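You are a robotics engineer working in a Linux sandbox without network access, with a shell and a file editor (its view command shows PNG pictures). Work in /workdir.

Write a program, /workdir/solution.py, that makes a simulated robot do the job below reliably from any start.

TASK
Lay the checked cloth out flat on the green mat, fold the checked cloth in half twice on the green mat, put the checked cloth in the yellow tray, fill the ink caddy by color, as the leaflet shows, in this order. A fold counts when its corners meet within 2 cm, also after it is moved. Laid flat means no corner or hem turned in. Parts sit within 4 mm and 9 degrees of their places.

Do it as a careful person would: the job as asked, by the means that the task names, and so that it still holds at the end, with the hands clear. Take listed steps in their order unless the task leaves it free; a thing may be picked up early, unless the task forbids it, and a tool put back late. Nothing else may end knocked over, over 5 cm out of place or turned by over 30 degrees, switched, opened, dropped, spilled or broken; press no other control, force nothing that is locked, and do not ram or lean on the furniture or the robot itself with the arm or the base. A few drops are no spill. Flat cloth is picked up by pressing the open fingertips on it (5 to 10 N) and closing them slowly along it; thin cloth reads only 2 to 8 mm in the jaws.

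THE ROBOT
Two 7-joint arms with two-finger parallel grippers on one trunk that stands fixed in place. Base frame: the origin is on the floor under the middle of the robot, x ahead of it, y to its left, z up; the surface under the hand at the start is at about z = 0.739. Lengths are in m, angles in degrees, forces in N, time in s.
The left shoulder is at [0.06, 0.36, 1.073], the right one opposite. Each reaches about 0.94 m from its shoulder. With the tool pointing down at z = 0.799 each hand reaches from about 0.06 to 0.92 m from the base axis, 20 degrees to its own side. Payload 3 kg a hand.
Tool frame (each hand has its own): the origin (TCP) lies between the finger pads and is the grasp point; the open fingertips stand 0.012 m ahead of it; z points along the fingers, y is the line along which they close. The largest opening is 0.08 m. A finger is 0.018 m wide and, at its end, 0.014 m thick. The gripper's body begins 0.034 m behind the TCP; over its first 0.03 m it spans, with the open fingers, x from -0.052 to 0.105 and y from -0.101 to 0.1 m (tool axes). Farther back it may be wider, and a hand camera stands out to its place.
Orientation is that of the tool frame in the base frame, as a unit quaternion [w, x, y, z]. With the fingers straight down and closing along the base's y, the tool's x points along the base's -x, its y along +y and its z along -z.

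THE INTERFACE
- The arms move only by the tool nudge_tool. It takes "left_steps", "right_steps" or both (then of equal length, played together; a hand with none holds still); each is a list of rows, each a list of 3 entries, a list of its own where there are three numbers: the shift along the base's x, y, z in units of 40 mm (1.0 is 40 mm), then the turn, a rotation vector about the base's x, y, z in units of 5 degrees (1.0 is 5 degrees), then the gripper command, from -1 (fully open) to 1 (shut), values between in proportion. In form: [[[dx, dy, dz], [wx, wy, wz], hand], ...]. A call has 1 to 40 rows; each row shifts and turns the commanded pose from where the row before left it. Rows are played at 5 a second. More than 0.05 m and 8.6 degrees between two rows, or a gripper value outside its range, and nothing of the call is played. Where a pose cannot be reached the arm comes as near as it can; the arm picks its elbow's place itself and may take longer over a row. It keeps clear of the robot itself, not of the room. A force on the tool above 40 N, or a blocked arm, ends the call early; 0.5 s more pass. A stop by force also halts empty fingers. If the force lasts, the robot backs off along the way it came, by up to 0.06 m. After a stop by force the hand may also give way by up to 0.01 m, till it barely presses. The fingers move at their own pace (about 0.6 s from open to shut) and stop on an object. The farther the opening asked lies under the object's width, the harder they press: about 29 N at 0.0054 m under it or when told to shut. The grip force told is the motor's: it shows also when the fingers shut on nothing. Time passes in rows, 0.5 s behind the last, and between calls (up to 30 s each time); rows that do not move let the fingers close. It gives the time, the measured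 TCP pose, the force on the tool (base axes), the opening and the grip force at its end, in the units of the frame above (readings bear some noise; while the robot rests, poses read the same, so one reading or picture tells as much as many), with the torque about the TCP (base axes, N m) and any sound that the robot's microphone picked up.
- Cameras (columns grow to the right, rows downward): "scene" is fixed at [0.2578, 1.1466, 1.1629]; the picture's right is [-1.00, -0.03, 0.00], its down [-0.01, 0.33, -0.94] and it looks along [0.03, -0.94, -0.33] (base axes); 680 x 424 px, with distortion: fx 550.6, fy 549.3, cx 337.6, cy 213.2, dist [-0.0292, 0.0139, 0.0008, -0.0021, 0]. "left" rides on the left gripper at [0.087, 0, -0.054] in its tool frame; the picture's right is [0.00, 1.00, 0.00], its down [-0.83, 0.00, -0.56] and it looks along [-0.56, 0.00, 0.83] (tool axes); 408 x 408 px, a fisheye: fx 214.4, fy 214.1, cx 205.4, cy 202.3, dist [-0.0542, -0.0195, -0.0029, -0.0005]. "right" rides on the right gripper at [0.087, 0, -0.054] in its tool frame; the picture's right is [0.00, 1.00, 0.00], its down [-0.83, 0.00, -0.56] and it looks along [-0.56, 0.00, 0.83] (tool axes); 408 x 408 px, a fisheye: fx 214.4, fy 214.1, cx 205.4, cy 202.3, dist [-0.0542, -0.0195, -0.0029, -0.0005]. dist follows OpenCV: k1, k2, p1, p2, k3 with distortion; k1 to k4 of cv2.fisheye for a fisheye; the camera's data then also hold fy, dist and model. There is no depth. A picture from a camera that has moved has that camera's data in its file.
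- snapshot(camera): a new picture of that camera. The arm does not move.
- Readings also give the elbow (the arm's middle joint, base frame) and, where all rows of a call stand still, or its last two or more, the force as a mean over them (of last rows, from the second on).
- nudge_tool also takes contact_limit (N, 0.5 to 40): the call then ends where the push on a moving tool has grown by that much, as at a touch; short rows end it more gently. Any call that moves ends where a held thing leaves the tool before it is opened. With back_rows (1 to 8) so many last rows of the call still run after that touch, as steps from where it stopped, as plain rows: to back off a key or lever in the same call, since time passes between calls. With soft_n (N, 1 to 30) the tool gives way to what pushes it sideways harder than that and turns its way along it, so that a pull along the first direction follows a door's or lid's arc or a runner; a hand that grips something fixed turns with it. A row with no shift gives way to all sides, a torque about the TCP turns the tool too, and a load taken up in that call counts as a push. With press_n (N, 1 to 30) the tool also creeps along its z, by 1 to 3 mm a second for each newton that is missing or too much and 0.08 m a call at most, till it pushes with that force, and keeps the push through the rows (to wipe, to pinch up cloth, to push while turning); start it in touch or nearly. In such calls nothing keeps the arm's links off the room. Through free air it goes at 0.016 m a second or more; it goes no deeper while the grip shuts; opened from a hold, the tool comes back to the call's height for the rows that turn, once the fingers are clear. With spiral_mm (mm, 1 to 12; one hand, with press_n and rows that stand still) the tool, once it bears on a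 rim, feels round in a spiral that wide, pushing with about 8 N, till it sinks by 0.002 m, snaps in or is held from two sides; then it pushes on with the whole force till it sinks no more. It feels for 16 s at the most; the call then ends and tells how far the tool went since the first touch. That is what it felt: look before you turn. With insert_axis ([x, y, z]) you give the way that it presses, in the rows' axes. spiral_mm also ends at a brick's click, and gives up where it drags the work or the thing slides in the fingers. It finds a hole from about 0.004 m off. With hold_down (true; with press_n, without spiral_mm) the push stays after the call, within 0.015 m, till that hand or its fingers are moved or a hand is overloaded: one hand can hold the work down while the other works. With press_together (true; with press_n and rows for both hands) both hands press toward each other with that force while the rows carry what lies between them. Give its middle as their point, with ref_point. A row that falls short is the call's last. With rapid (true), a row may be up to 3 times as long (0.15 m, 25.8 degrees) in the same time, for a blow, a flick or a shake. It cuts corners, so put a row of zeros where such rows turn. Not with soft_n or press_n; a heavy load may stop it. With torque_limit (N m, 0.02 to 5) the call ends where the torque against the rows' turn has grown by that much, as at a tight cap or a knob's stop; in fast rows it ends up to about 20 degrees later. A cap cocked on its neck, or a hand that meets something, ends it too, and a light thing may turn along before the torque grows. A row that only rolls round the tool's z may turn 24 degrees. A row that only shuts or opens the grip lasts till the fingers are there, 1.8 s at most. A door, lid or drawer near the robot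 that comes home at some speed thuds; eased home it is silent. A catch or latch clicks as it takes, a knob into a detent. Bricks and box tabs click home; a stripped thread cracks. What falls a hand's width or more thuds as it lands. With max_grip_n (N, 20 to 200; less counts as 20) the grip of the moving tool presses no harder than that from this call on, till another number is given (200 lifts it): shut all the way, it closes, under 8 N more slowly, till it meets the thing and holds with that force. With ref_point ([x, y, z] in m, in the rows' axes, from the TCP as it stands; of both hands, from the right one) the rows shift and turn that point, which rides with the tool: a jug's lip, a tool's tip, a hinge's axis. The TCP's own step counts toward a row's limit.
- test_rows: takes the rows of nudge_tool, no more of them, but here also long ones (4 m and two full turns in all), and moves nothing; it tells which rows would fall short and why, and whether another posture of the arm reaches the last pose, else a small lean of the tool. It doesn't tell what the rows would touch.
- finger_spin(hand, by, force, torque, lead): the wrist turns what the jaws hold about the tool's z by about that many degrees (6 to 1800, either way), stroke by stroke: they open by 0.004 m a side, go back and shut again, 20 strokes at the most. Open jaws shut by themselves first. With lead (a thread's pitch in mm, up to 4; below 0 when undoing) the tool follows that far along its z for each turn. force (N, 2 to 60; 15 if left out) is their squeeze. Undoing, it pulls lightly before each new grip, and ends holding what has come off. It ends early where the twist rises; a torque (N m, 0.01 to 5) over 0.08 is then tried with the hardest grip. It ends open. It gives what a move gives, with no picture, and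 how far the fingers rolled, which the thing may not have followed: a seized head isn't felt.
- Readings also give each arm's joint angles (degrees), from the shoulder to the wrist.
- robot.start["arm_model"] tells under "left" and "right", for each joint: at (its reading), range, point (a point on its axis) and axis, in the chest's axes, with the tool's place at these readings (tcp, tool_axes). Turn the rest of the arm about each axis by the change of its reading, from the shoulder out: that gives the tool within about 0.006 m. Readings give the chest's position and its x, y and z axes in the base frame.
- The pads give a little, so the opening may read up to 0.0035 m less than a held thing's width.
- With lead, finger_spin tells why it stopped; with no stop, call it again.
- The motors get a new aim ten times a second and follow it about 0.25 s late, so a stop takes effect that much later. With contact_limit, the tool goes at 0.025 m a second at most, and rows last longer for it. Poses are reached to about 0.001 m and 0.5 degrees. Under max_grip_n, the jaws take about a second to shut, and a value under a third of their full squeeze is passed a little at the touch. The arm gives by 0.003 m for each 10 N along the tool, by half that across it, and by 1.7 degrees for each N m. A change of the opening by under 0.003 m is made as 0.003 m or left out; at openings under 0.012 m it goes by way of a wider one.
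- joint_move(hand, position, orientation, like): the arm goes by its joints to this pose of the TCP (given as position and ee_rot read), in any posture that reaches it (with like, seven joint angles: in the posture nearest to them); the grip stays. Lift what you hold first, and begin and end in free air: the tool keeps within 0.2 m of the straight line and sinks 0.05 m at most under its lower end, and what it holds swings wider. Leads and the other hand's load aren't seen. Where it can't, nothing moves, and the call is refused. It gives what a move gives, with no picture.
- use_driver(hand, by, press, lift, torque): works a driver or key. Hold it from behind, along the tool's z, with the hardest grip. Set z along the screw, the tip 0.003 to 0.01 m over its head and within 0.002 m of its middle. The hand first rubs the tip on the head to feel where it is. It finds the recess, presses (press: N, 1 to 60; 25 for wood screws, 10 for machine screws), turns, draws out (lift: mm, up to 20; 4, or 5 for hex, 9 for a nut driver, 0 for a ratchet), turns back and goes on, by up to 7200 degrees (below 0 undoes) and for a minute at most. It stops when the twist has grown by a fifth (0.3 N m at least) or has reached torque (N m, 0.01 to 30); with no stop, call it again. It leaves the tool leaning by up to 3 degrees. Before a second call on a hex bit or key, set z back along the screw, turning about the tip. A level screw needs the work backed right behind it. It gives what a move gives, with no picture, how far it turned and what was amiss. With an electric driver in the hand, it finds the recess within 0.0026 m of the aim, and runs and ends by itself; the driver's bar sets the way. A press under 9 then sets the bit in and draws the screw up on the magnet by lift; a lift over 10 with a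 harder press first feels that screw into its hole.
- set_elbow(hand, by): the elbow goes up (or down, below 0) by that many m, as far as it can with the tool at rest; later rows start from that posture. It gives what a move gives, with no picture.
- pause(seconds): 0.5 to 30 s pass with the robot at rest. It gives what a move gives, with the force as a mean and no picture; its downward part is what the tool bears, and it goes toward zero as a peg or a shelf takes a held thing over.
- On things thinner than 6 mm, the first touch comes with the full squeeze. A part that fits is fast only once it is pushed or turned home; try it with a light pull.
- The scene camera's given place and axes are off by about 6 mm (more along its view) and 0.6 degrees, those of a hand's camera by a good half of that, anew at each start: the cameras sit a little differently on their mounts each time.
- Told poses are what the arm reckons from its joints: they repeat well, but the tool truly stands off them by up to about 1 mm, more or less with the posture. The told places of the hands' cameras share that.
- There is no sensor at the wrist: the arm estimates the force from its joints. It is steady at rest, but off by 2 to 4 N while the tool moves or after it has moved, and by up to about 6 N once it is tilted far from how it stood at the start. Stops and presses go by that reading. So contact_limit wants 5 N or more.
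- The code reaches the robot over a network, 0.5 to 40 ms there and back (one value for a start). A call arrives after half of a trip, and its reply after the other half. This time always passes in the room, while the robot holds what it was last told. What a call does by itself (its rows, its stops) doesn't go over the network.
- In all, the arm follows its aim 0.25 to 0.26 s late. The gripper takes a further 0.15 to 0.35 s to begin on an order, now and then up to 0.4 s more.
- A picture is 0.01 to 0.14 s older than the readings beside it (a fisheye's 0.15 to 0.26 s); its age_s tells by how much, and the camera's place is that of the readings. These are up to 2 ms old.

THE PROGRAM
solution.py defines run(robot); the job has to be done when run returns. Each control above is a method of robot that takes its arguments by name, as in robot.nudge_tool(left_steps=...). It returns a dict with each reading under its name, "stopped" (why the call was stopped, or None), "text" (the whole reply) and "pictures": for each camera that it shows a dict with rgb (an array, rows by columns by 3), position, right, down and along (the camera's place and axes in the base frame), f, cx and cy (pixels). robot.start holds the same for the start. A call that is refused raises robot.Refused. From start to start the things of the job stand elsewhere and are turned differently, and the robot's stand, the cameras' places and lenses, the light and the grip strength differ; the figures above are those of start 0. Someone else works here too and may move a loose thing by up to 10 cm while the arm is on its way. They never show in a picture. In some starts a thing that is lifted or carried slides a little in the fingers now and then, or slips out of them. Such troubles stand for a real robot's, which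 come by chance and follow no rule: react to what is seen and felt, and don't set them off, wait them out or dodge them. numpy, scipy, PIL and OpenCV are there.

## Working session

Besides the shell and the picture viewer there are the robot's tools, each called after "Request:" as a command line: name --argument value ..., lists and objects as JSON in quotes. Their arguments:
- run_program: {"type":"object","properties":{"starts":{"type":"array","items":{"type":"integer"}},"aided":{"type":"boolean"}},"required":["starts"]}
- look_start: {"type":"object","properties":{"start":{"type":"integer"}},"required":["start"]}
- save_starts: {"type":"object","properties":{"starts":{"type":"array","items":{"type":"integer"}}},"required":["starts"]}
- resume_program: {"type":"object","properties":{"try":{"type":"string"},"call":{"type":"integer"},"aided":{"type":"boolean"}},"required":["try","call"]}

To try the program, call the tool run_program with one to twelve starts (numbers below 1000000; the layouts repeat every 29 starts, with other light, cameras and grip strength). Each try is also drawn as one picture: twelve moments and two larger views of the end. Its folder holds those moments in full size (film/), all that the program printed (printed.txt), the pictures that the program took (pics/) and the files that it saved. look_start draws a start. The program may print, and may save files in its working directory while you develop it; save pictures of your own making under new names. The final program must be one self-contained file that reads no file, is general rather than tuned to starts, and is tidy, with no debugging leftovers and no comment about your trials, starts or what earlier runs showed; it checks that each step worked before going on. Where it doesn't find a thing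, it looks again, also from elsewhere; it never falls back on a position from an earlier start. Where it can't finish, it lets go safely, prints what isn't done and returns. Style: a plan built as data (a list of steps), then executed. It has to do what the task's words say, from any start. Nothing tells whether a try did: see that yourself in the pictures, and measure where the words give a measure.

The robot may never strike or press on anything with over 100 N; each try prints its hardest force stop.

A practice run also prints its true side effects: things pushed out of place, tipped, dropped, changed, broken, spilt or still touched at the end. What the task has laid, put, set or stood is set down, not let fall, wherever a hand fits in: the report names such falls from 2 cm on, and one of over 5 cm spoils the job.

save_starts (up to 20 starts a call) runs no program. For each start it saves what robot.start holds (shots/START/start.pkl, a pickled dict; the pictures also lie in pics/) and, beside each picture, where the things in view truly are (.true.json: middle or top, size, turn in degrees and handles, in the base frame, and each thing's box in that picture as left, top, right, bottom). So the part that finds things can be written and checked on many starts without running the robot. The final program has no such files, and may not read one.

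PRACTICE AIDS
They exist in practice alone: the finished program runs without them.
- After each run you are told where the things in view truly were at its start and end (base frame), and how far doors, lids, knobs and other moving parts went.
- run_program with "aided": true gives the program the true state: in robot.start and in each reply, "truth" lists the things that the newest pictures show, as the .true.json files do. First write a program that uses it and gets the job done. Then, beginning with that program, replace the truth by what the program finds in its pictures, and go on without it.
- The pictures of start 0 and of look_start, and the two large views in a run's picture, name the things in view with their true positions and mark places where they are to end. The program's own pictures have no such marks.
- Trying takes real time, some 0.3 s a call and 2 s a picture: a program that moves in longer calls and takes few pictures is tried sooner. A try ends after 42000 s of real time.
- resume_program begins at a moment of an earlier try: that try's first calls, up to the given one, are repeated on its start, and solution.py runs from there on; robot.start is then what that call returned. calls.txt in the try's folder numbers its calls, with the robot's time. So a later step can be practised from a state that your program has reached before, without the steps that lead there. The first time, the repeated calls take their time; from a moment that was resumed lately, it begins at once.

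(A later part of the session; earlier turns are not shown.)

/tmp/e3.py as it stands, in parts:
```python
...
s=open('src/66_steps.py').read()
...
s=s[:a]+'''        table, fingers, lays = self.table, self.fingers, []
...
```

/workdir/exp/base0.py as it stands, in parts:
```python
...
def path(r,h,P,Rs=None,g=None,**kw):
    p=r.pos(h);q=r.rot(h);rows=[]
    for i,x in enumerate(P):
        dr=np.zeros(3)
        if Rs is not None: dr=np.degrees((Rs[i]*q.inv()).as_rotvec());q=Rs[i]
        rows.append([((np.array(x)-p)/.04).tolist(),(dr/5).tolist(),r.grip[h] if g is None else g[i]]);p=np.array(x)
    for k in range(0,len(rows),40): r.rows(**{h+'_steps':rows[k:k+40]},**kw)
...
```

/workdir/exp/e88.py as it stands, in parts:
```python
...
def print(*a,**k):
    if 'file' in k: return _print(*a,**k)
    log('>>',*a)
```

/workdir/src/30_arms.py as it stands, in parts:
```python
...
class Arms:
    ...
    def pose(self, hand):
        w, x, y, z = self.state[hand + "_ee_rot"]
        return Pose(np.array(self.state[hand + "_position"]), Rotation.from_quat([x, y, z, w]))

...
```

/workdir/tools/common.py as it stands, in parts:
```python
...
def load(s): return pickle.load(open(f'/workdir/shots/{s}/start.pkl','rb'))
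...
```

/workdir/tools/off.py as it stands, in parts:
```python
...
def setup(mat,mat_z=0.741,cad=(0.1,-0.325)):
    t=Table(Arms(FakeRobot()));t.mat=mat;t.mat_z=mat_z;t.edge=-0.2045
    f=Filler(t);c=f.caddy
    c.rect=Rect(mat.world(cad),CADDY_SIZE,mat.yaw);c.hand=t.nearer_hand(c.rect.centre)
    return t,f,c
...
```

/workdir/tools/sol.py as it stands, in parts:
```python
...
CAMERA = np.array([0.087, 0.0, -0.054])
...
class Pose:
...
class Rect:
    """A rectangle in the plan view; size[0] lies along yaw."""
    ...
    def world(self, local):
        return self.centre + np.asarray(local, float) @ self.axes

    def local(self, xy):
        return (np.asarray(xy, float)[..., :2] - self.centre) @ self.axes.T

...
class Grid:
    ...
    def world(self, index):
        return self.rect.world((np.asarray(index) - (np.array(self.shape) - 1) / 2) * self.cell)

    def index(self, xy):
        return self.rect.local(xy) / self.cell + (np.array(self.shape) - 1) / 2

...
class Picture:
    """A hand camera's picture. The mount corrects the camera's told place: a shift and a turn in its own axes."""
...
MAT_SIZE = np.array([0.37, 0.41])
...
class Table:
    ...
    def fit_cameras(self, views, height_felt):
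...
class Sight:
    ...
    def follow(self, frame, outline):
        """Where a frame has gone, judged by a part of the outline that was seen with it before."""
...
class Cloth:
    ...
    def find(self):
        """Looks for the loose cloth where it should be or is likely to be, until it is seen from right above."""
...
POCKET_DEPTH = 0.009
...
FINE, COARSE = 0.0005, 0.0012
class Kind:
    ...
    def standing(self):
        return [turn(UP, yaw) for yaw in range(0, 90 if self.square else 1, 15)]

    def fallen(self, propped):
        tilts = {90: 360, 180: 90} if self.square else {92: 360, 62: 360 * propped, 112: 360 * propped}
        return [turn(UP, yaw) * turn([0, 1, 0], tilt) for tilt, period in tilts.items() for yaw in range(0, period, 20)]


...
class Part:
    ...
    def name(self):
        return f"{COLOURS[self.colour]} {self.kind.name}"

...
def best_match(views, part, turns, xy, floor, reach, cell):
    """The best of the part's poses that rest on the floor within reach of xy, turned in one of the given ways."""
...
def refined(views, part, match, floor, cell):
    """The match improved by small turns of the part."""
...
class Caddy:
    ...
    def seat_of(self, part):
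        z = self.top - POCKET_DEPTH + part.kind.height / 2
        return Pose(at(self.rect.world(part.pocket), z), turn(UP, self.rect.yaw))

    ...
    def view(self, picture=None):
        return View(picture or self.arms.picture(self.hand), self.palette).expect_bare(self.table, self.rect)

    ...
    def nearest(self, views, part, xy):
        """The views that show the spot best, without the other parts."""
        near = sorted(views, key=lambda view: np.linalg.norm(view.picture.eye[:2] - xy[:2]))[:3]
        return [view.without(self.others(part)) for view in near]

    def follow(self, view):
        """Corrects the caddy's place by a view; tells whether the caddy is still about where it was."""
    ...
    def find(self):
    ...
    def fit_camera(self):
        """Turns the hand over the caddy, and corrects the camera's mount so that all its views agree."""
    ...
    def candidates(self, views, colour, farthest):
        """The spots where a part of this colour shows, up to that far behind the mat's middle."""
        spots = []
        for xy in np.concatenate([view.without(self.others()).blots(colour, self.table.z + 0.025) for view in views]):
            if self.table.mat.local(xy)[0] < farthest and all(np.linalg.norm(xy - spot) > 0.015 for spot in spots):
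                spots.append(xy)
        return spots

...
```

View /workdir/v/a.png

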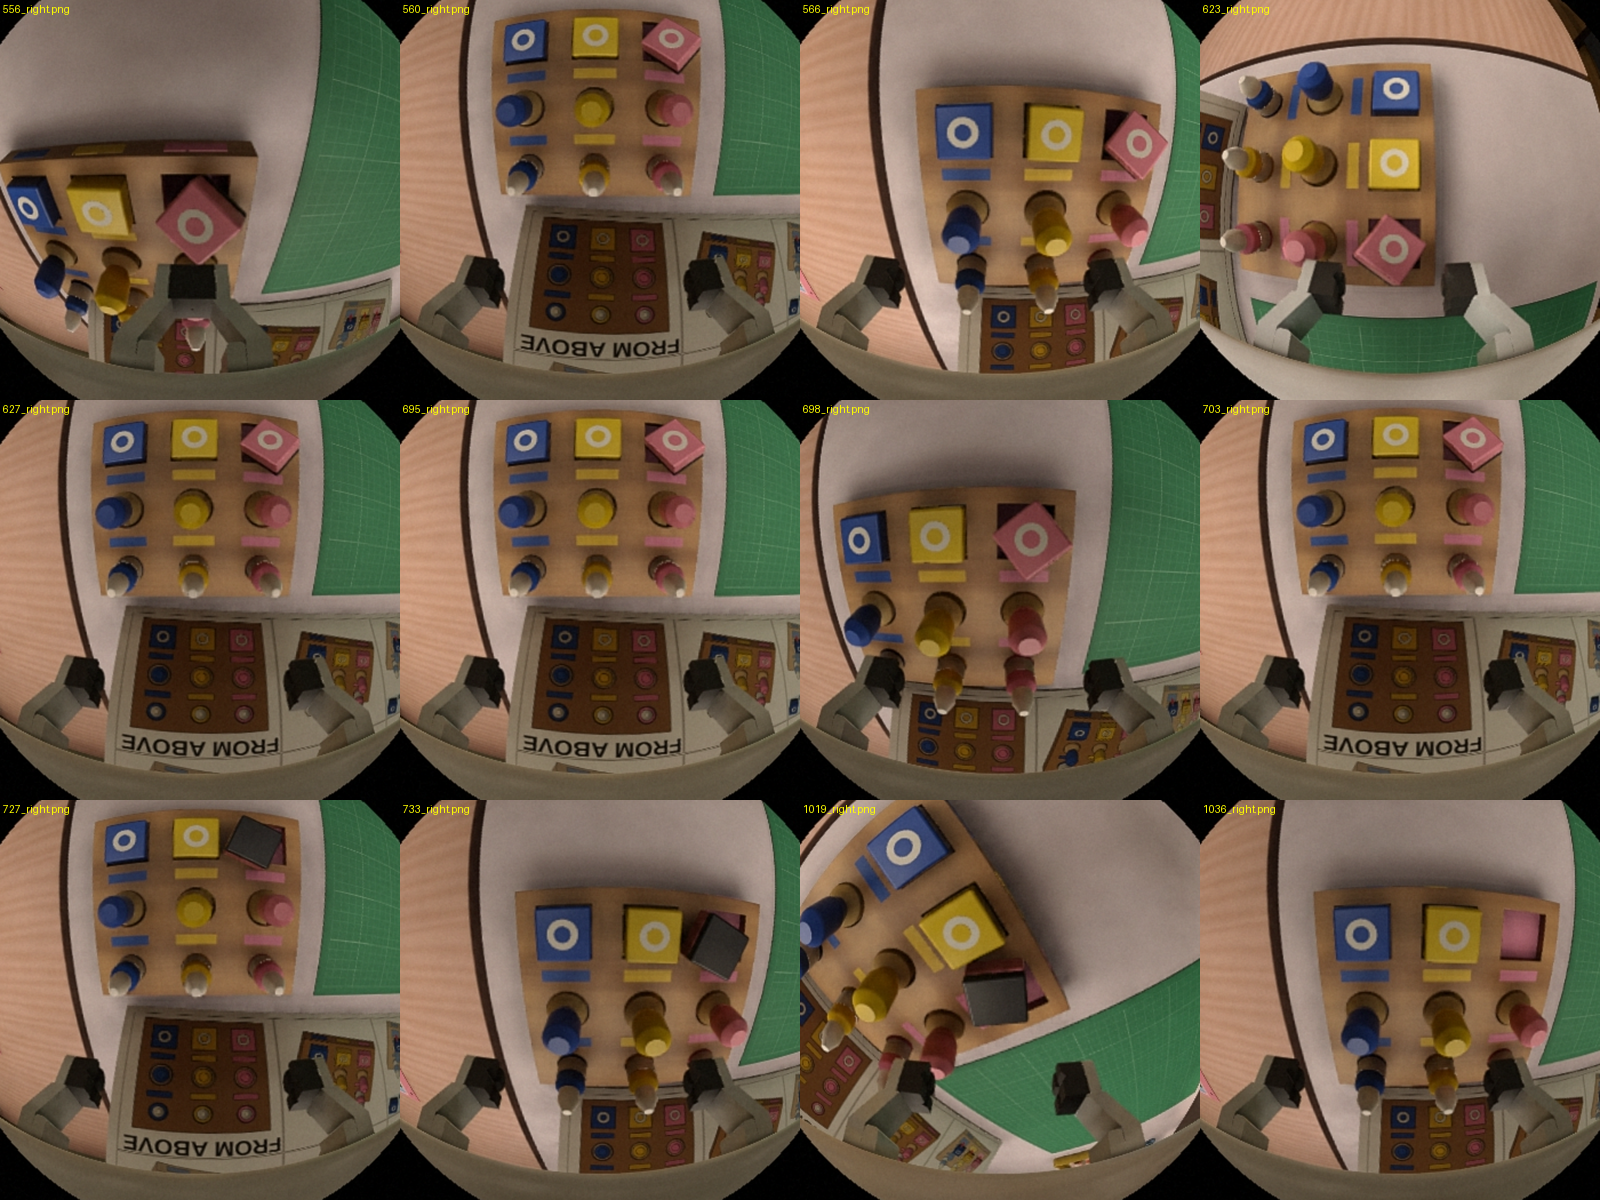

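```bash
cd /workdir && ls tools exp | tr '\n' ' '; cat runs/175_start402/pics/733_right.json; echo; grep -l "View(" tools/*.py | xargs wc -l
```

```text
exp: 60_cloth_0104.txt base0.py cal_0.pkl cal_1.pkl cal_10.pkl cal_102.pkl cal_107.pkl cal_11.pkl cal_116.pkl cal_117.pkl cal_118.pkl cal_119.pkl cal_12.pkl cal_120.pkl cal_121.pkl cal_123.pkl cal_124.pkl cal_125.pkl cal_126.pkl cal_127.pkl cal_128.pkl cal_13.pkl cal_130.pkl cal_14.pkl cal_15.pkl cal_16.pkl cal_17.pkl cal_18.pkl cal_19.pkl cal_2.pkl cal_20.pkl cal_203.pkl cal_204.pkl cal_205.pkl cal_206.pkl cal_207.pkl cal_208.pkl cal_21.pkl cal_210.pkl cal_211.pkl cal_212.pkl cal_213.pkl cal_214.pkl cal_215.pkl cal_216.pkl cal_217.pkl cal_218.pkl cal_219.pkl cal_22.pkl cal_220.pkl cal_221.pkl cal_222.pkl cal_223.pkl cal_224.pkl cal_225.pkl cal_226.pkl cal_227.pkl cal_228.pkl cal_229.pkl cal_23.pkl cal_230.pkl cal_231.pkl cal_232.pkl cal_233.pkl cal_234.pkl cal_235.pkl cal_237.pkl cal_238.pkl cal_239.pkl cal_24.pkl cal_240.pkl cal_241.pkl cal_242.pkl cal_243.pkl cal_244.pkl cal_245.pkl cal_246.pkl cal_248.pkl cal_25.pkl cal_250.pkl cal_251.pkl cal_253.pkl cal_254.pkl cal_255.pkl cal_256.pkl cal_257.pkl cal_258.pkl cal_259.pkl cal_26.pkl cal_260.pkl cal_261.pkl cal_262.pkl cal_263.pkl cal_264.pkl cal_266.pkl cal_268.pkl cal_269.pkl cal_27.pkl cal_270.pkl cal_271.pkl cal_272.pkl cal_273.pkl cal_274.pkl cal_28.pkl cal_285.pkl cal_29.pkl cal_3.pkl cal_30.pkl cal_301.pkl cal_302.pkl cal_303.pkl cal_304.pkl cal_306.pkl cal_307.pkl cal_308.pkl cal_309.pkl cal_31.pkl cal_311.pkl cal_312.pkl cal_313.pkl cal_315.pkl cal_316.pkl cal_318.pkl cal_32.pkl cal_33.pkl cal_4.pkl cal_44.pkl cal_49.pkl cal_5.pkl cal_51.pkl cal_53.pkl cal_6.pkl cal_62.pkl cal_7.pkl cal_73.pkl cal_78.pkl cal_8.pkl cal_80.pkl cal_9.pkl cal_91.pkl dev.py devc.py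 devh.py devp.py devs.py dropcases.pkl e1.py e10.py e11.py e12.py e13.py e14.py e15.py e16.py e17.py e18.py e19.py e2.py e20.py e21.py e22.py e23.py e24.py e25.py e26.py e27.py e3.py e30.py e31.py e32.py e33.py e34.py e35.py e36.py e4.py e40.py e41.py e42.py e43.py e44.py e45.py e46.py e47.py e48.py e49.py e5.py e50.py e51.py e52.py e53.py e54.py e55.py e56.py e57.py e58.py e59.py e6.py e60.py e61.py e7.py e70.py e71.py e72.py e73.py e74.py e75.py e76.py e77.py e78.py e79.py e8.py e80.py e81.py e82.py e83.py e84.py e85.py e86.py e87.py e88.py e89.py e9.py k layouts.pkl lib1.py p.py smooth_method.txt  tools: build.sh c1.py c10.py c2.py c3.py c4.py c5.py c6.py c7.py c8.py c9.py cd.py common.py crop.py cs.py ed.py f2.py fm.py fs.sh h.py h2.py hem.py hem2.py hf.py hp.py hp.sh hq.py hr.sh hv.py hv.sh hv2.py lg.sh o1.py o2.py o3.py o4.py o5.py o6.py o7.py o8.py o9.py oc.py off.py pin.py pin2.py pin3.py plansim.py pp.py pv.py q2.py q3.py q4.py rf.py rf2.py rf3.py sg.py sn.py sol.py st.sh sv.sh t1.py t10.py t11.py t2.py t269.py t3.py t300.py t4.py t5.py t9.py tc.py unused.py z1.py z2.py z3.py z4.py z5.py zm.py {"position": [0.5384, -0.2445, 0.9221], "right": [0.0611, 0.9981, 0.0015], "down": [0.924, -0.0572, 0.3783], "along": [0.3777, -0.0217, -0.9257], "f": 214.4, "cx": 205.4, "cy": 202.3, "fy": 214.1, "dist": [-0.0542, -0.0195, -0.0029, -0.0005], "model": "fisheye", "age_s": 0.173}
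    19 tools/c10.py
    21 tools/c5.py
    38 tools/c6.py
    16 tools/c7.py
     9 tools/c9.py
    25 tools/h.py
    17 tools/h2.py
    43 tools/o3.py
    15 tools/o7.py
    30 tools/o8.py
    38 tools/o9.py
  2199 tools/sol.py
  2470 total
```

```bash
cd /workdir && cat tools/t300.py tools/t269.py; cat tools/off.py | head -60; cat exp/e47.py
```

```text
from off import *
mat=Rect(np.array([0.503,0.151]),MAT_SIZE,4.0)
t,f,c=setup(mat,0.75,(0.097,-0.325));print(c.hand)
P=c.parts
c.seated=P[:4]
for p in c.seated: p.pose=c.seat_of(p)
for p,xy in zip([P[4]]+P[6:],[(0.421,-0.089),(0.348,-0.173),(0.368,-0.25),(0.36,-0.088)]): place(c,p,np.array(xy))
for tilt in (90,97):
  for yaw in range(0,360,30):
    place(c,P[5],np.array([0.411,0.067]),tilt,yaw)
    print(tilt,yaw,show(f.onto_mat(P[5]))[12:])
from off import *
import time
mat=Rect(np.array([0.494,0.043]),MAT_SIZE,2.0)
t,f,c=setup(mat,0.746,(0.097,-0.326))
P=c.parts
for p,xy in zip(P[3:],[(0.471,-0.352),(0.403,-0.217),(0.47,-0.271),(0.347,-0.26),(0.337,-0.377),(0.346,-0.193)]): place(c,p,np.array(xy))
y=P[1];place(c,y,np.array([0.723,-0.264]),90,-17)
for seated in ([0,2],[0],[2],[]):
    for k in (0,2): P[k].pose=None
    c.seated=[P[k] for k in seated]
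    for p in c.seated: p.pose=c.seat_of(p)
    t0=time.time();print(seated,show(f.next_transfer()),round(time.time()-t0,1))
rng=np.random.default_rng(0);res={}
for kind in (1,4,7):
  ok=n=0;bad=[]
  p=P[kind];old=p.pose;y.pose=None
  while n<60:
    loc=np.array([rng.uniform(0.08,0.15),rng.uniform(-0.1,0.1)]);yaw=rng.uniform(0,360)
    place(c,p,c.rect.world(loc),90,yaw,t.z)
    if c.rect.inset(p.surface()).max()>0: continue
    n+=1
    if f.picks(p,f.grips(p)) or f.picks(p,f.askew_grips(p)): ok+=1
    else: bad.append((int(abs(wrap(yaw,180))),int(loc[0]*1000)))
  print(p.name,ok,n,sorted(bad));p.pose=old
import sys,glob,pickle,numpy as np
from sol import *
import sol
np.set_printoptions(precision=3,suppress=True,linewidth=160)
class FakeRobot:
    def __init__(s): s.start={'chest position':[0,0,1.073]}
def snap(run,n): return pickle.load(open(glob.glob(f'/workdir/runs/{run}/snap{n:03d}_*')[0],'rb'))
def setup(mat,mat_z=0.741,cad=(0.1,-0.325)):
    t=Table(Arms(FakeRobot()));t.mat=mat;t.mat_z=mat_z;t.edge=-0.2045
    f=Filler(t);c=f.caddy
    c.rect=Rect(mat.world(cad),CADDY_SIZE,mat.yaw);c.hand=t.nearer_hand(c.rect.centre)
    return t,f,c
def place(c,p,xy,tilt=0,yaw=0,floor=None):
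    r=turn(UP,yaw)*turn([0,1,0],tilt)
    p.pose=Pose(at(xy,(c.floor_at(xy) if floor is None else floor)+p.kind.rest_height(r)),r)
def lean_of(r): return np.degrees(np.arcsin(-r.apply([1,0,0])[2]))
def show(tr):
    if tr is None: return 'None'
    ax=(tr.r*tr.pick.r.inv()).apply(tr.part.axis)
    return '%s pick yaw %.0f lean %.0f -> yaw %.0f lean %.0f tilt %.0f strain %.1f spot %s'%(tr.part.name,tr.pick.yaw,lean_of(tr.pick.r),Pose(0,tr.r).yaw,lean_of(tr.r),np.degrees(np.arccos(np.clip(ax[2],-1,1))),tr.strain,tr.spot)
_print=print
def print(*a,**k):
    if 'file' in k: return _print(*a,**k)
    log('>>',*a)
    if not a[0].startswith('Done'): _print(*a)
for _n in ('fold_again','stow'): watch(Cloth,_n)
```

```bash
cd /workdir/tools && cat > rp.py <<'EOF'
from off import *
import json,os
from PIL import Image
CT=np.array([[0,1,0],[-0.829,0,-0.559],[-0.559,0,0.829]]).T
def names(run): return sorted((os.path.basename(f)[:-4] for f in glob.glob(f'/workdir/runs/{run}/pics/*.png')),key=lambda s:int(s.split('_')[0]))
def pic(run,name,t,opening=0.08):
    if isinstance(name,int): name=[n for n in names(run) if int(n.split('_')[0])==name][0]
    d=json.load(open(f'/workdir/runs/{run}/pics/{name}.json'));d['rgb']=np.array(Image.open(f'/workdir/runs/{run}/pics/{name}.png').convert('RGB'))
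    R=Rotation.from_matrix(np.array([d[k] for k in ('right','down','along')]).T@CT.T)
    return Picture(d,Pose(np.array(d['position'])-R.apply(CAMERA),R),opening,t.arms.mount[name.split('_')[1]])
def replay(run,mat,mat_z,first):
    t,f,c=setup(mat,mat_z);N=[n for n in names(run) if not n.startswith('000')]
    views={}
    for n in N[2:10]: views.setdefault(n.split('_')[1],[]).append(pic(run,n,t))
    t.fit_cameras(views,True)
    k=[int(n.split('_')[0]) for n in N].index(first);it=iter(N[k:])
    t.look_at=t.look_from=lambda *a,**k: pic(run,next(it),t)
    c.rect=None;c.hand=N[k].split('_')[1];c.find();c.fit_camera();c.find()
    return t,f,c
EOF
cat > t402.py <<'EOF'
from rp import *
run='175_start402'
t,f,c=replay(run,Rect(np.array([0.544,0.116]),MAT_SIZE,-3.0),0.745,215)
print(c.rect)
P=c.parts;p=P[6];c.seated=[q for q in P if q is not p]
for q in c.seated: q.pose=c.seat_of(q)
nums=[int(n.split('_')[0]) for n in names(run)]
for a,b in ((566,621),(633,690),(701,716),(733,785),(790,844),(850,898),(904,952),(960,1016)):
    views=[c.view(pic(run,n,t)) for n in nums if a<n<=b]
    c.follow(views[0]);xy=c.rect.world(p.pocket);near=c.nearest(views,p,xy)
    out=[]
    for floor in (c.top-POCKET_DEPTH,c.top):
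        m=best_match(near,p,p.kind.standing()+p.kind.fallen(True),xy,floor,0.025,COARSE);m=refined(near,p,m,floor,COARSE)
        out.append('%s tilt %.0f paint %.2f outl %.2f'%(np.round(1000*(c.rect.local(m.pose.p)-p.pocket)),replace(p,pose=m.pose).tilt,m.paint,m.outline))
    print(a,b,len(views),out,len(c.candidates(views[:3],0,0.22)))
EOF
time python3 t402.py
```

```text
Rect(centre=array([ 0.62 , -0.213]), size=array([0.158, 0.17 ]), yaw=np.float64(-3.9003286063356444))
566 621 25 ['[2. 3.] tilt 0 paint 0.15 outl 0.52', '[1. 1.] tilt 0 paint 0.17 outl 0.52'] 7
633 690 26 ['[2. 3.] tilt 0 paint 0.18 outl 0.53', '[2. 2.] tilt 0 paint 0.21 outl 0.51'] 5
701 716 6 ['[2. 2.] tilt 0 paint 0.13 outl 0.40', '[2. 3.] tilt 0 paint 0.21 outl 0.49'] 7
733 785 24 ['[  6. -12.] tilt 180 paint -0.09 outl 0.58', '[  4. -13.] tilt 180 paint -0.13 outl 0.64'] 2
790 844 24 ['[  6. -12.] tilt 180 paint -0.07 outl 0.69', '[  3. -12.] tilt 180 paint -0.12 outl 0.64'] 2
850 898 22 ['[  6. -11.] tilt 180 paint -0.09 outl 0.55', '[  4. -12.] tilt 180 paint -0.13 outl 0.59'] 3
904 952 22 ['[  6. -11.] tilt 180 paint -0.10 outl 0.55', '[  4. -12.] tilt 180 paint -0.14 outl 0.58'] 4
960 1016 25 ['[  7. -13.] tilt 180 paint -0.07 outl 0.68', '[  4. -13.] tilt 180 paint -0.11 outl 0.64'] 6
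real	0m51.186s
user	0m52.093s
sys	0m0.457s
```

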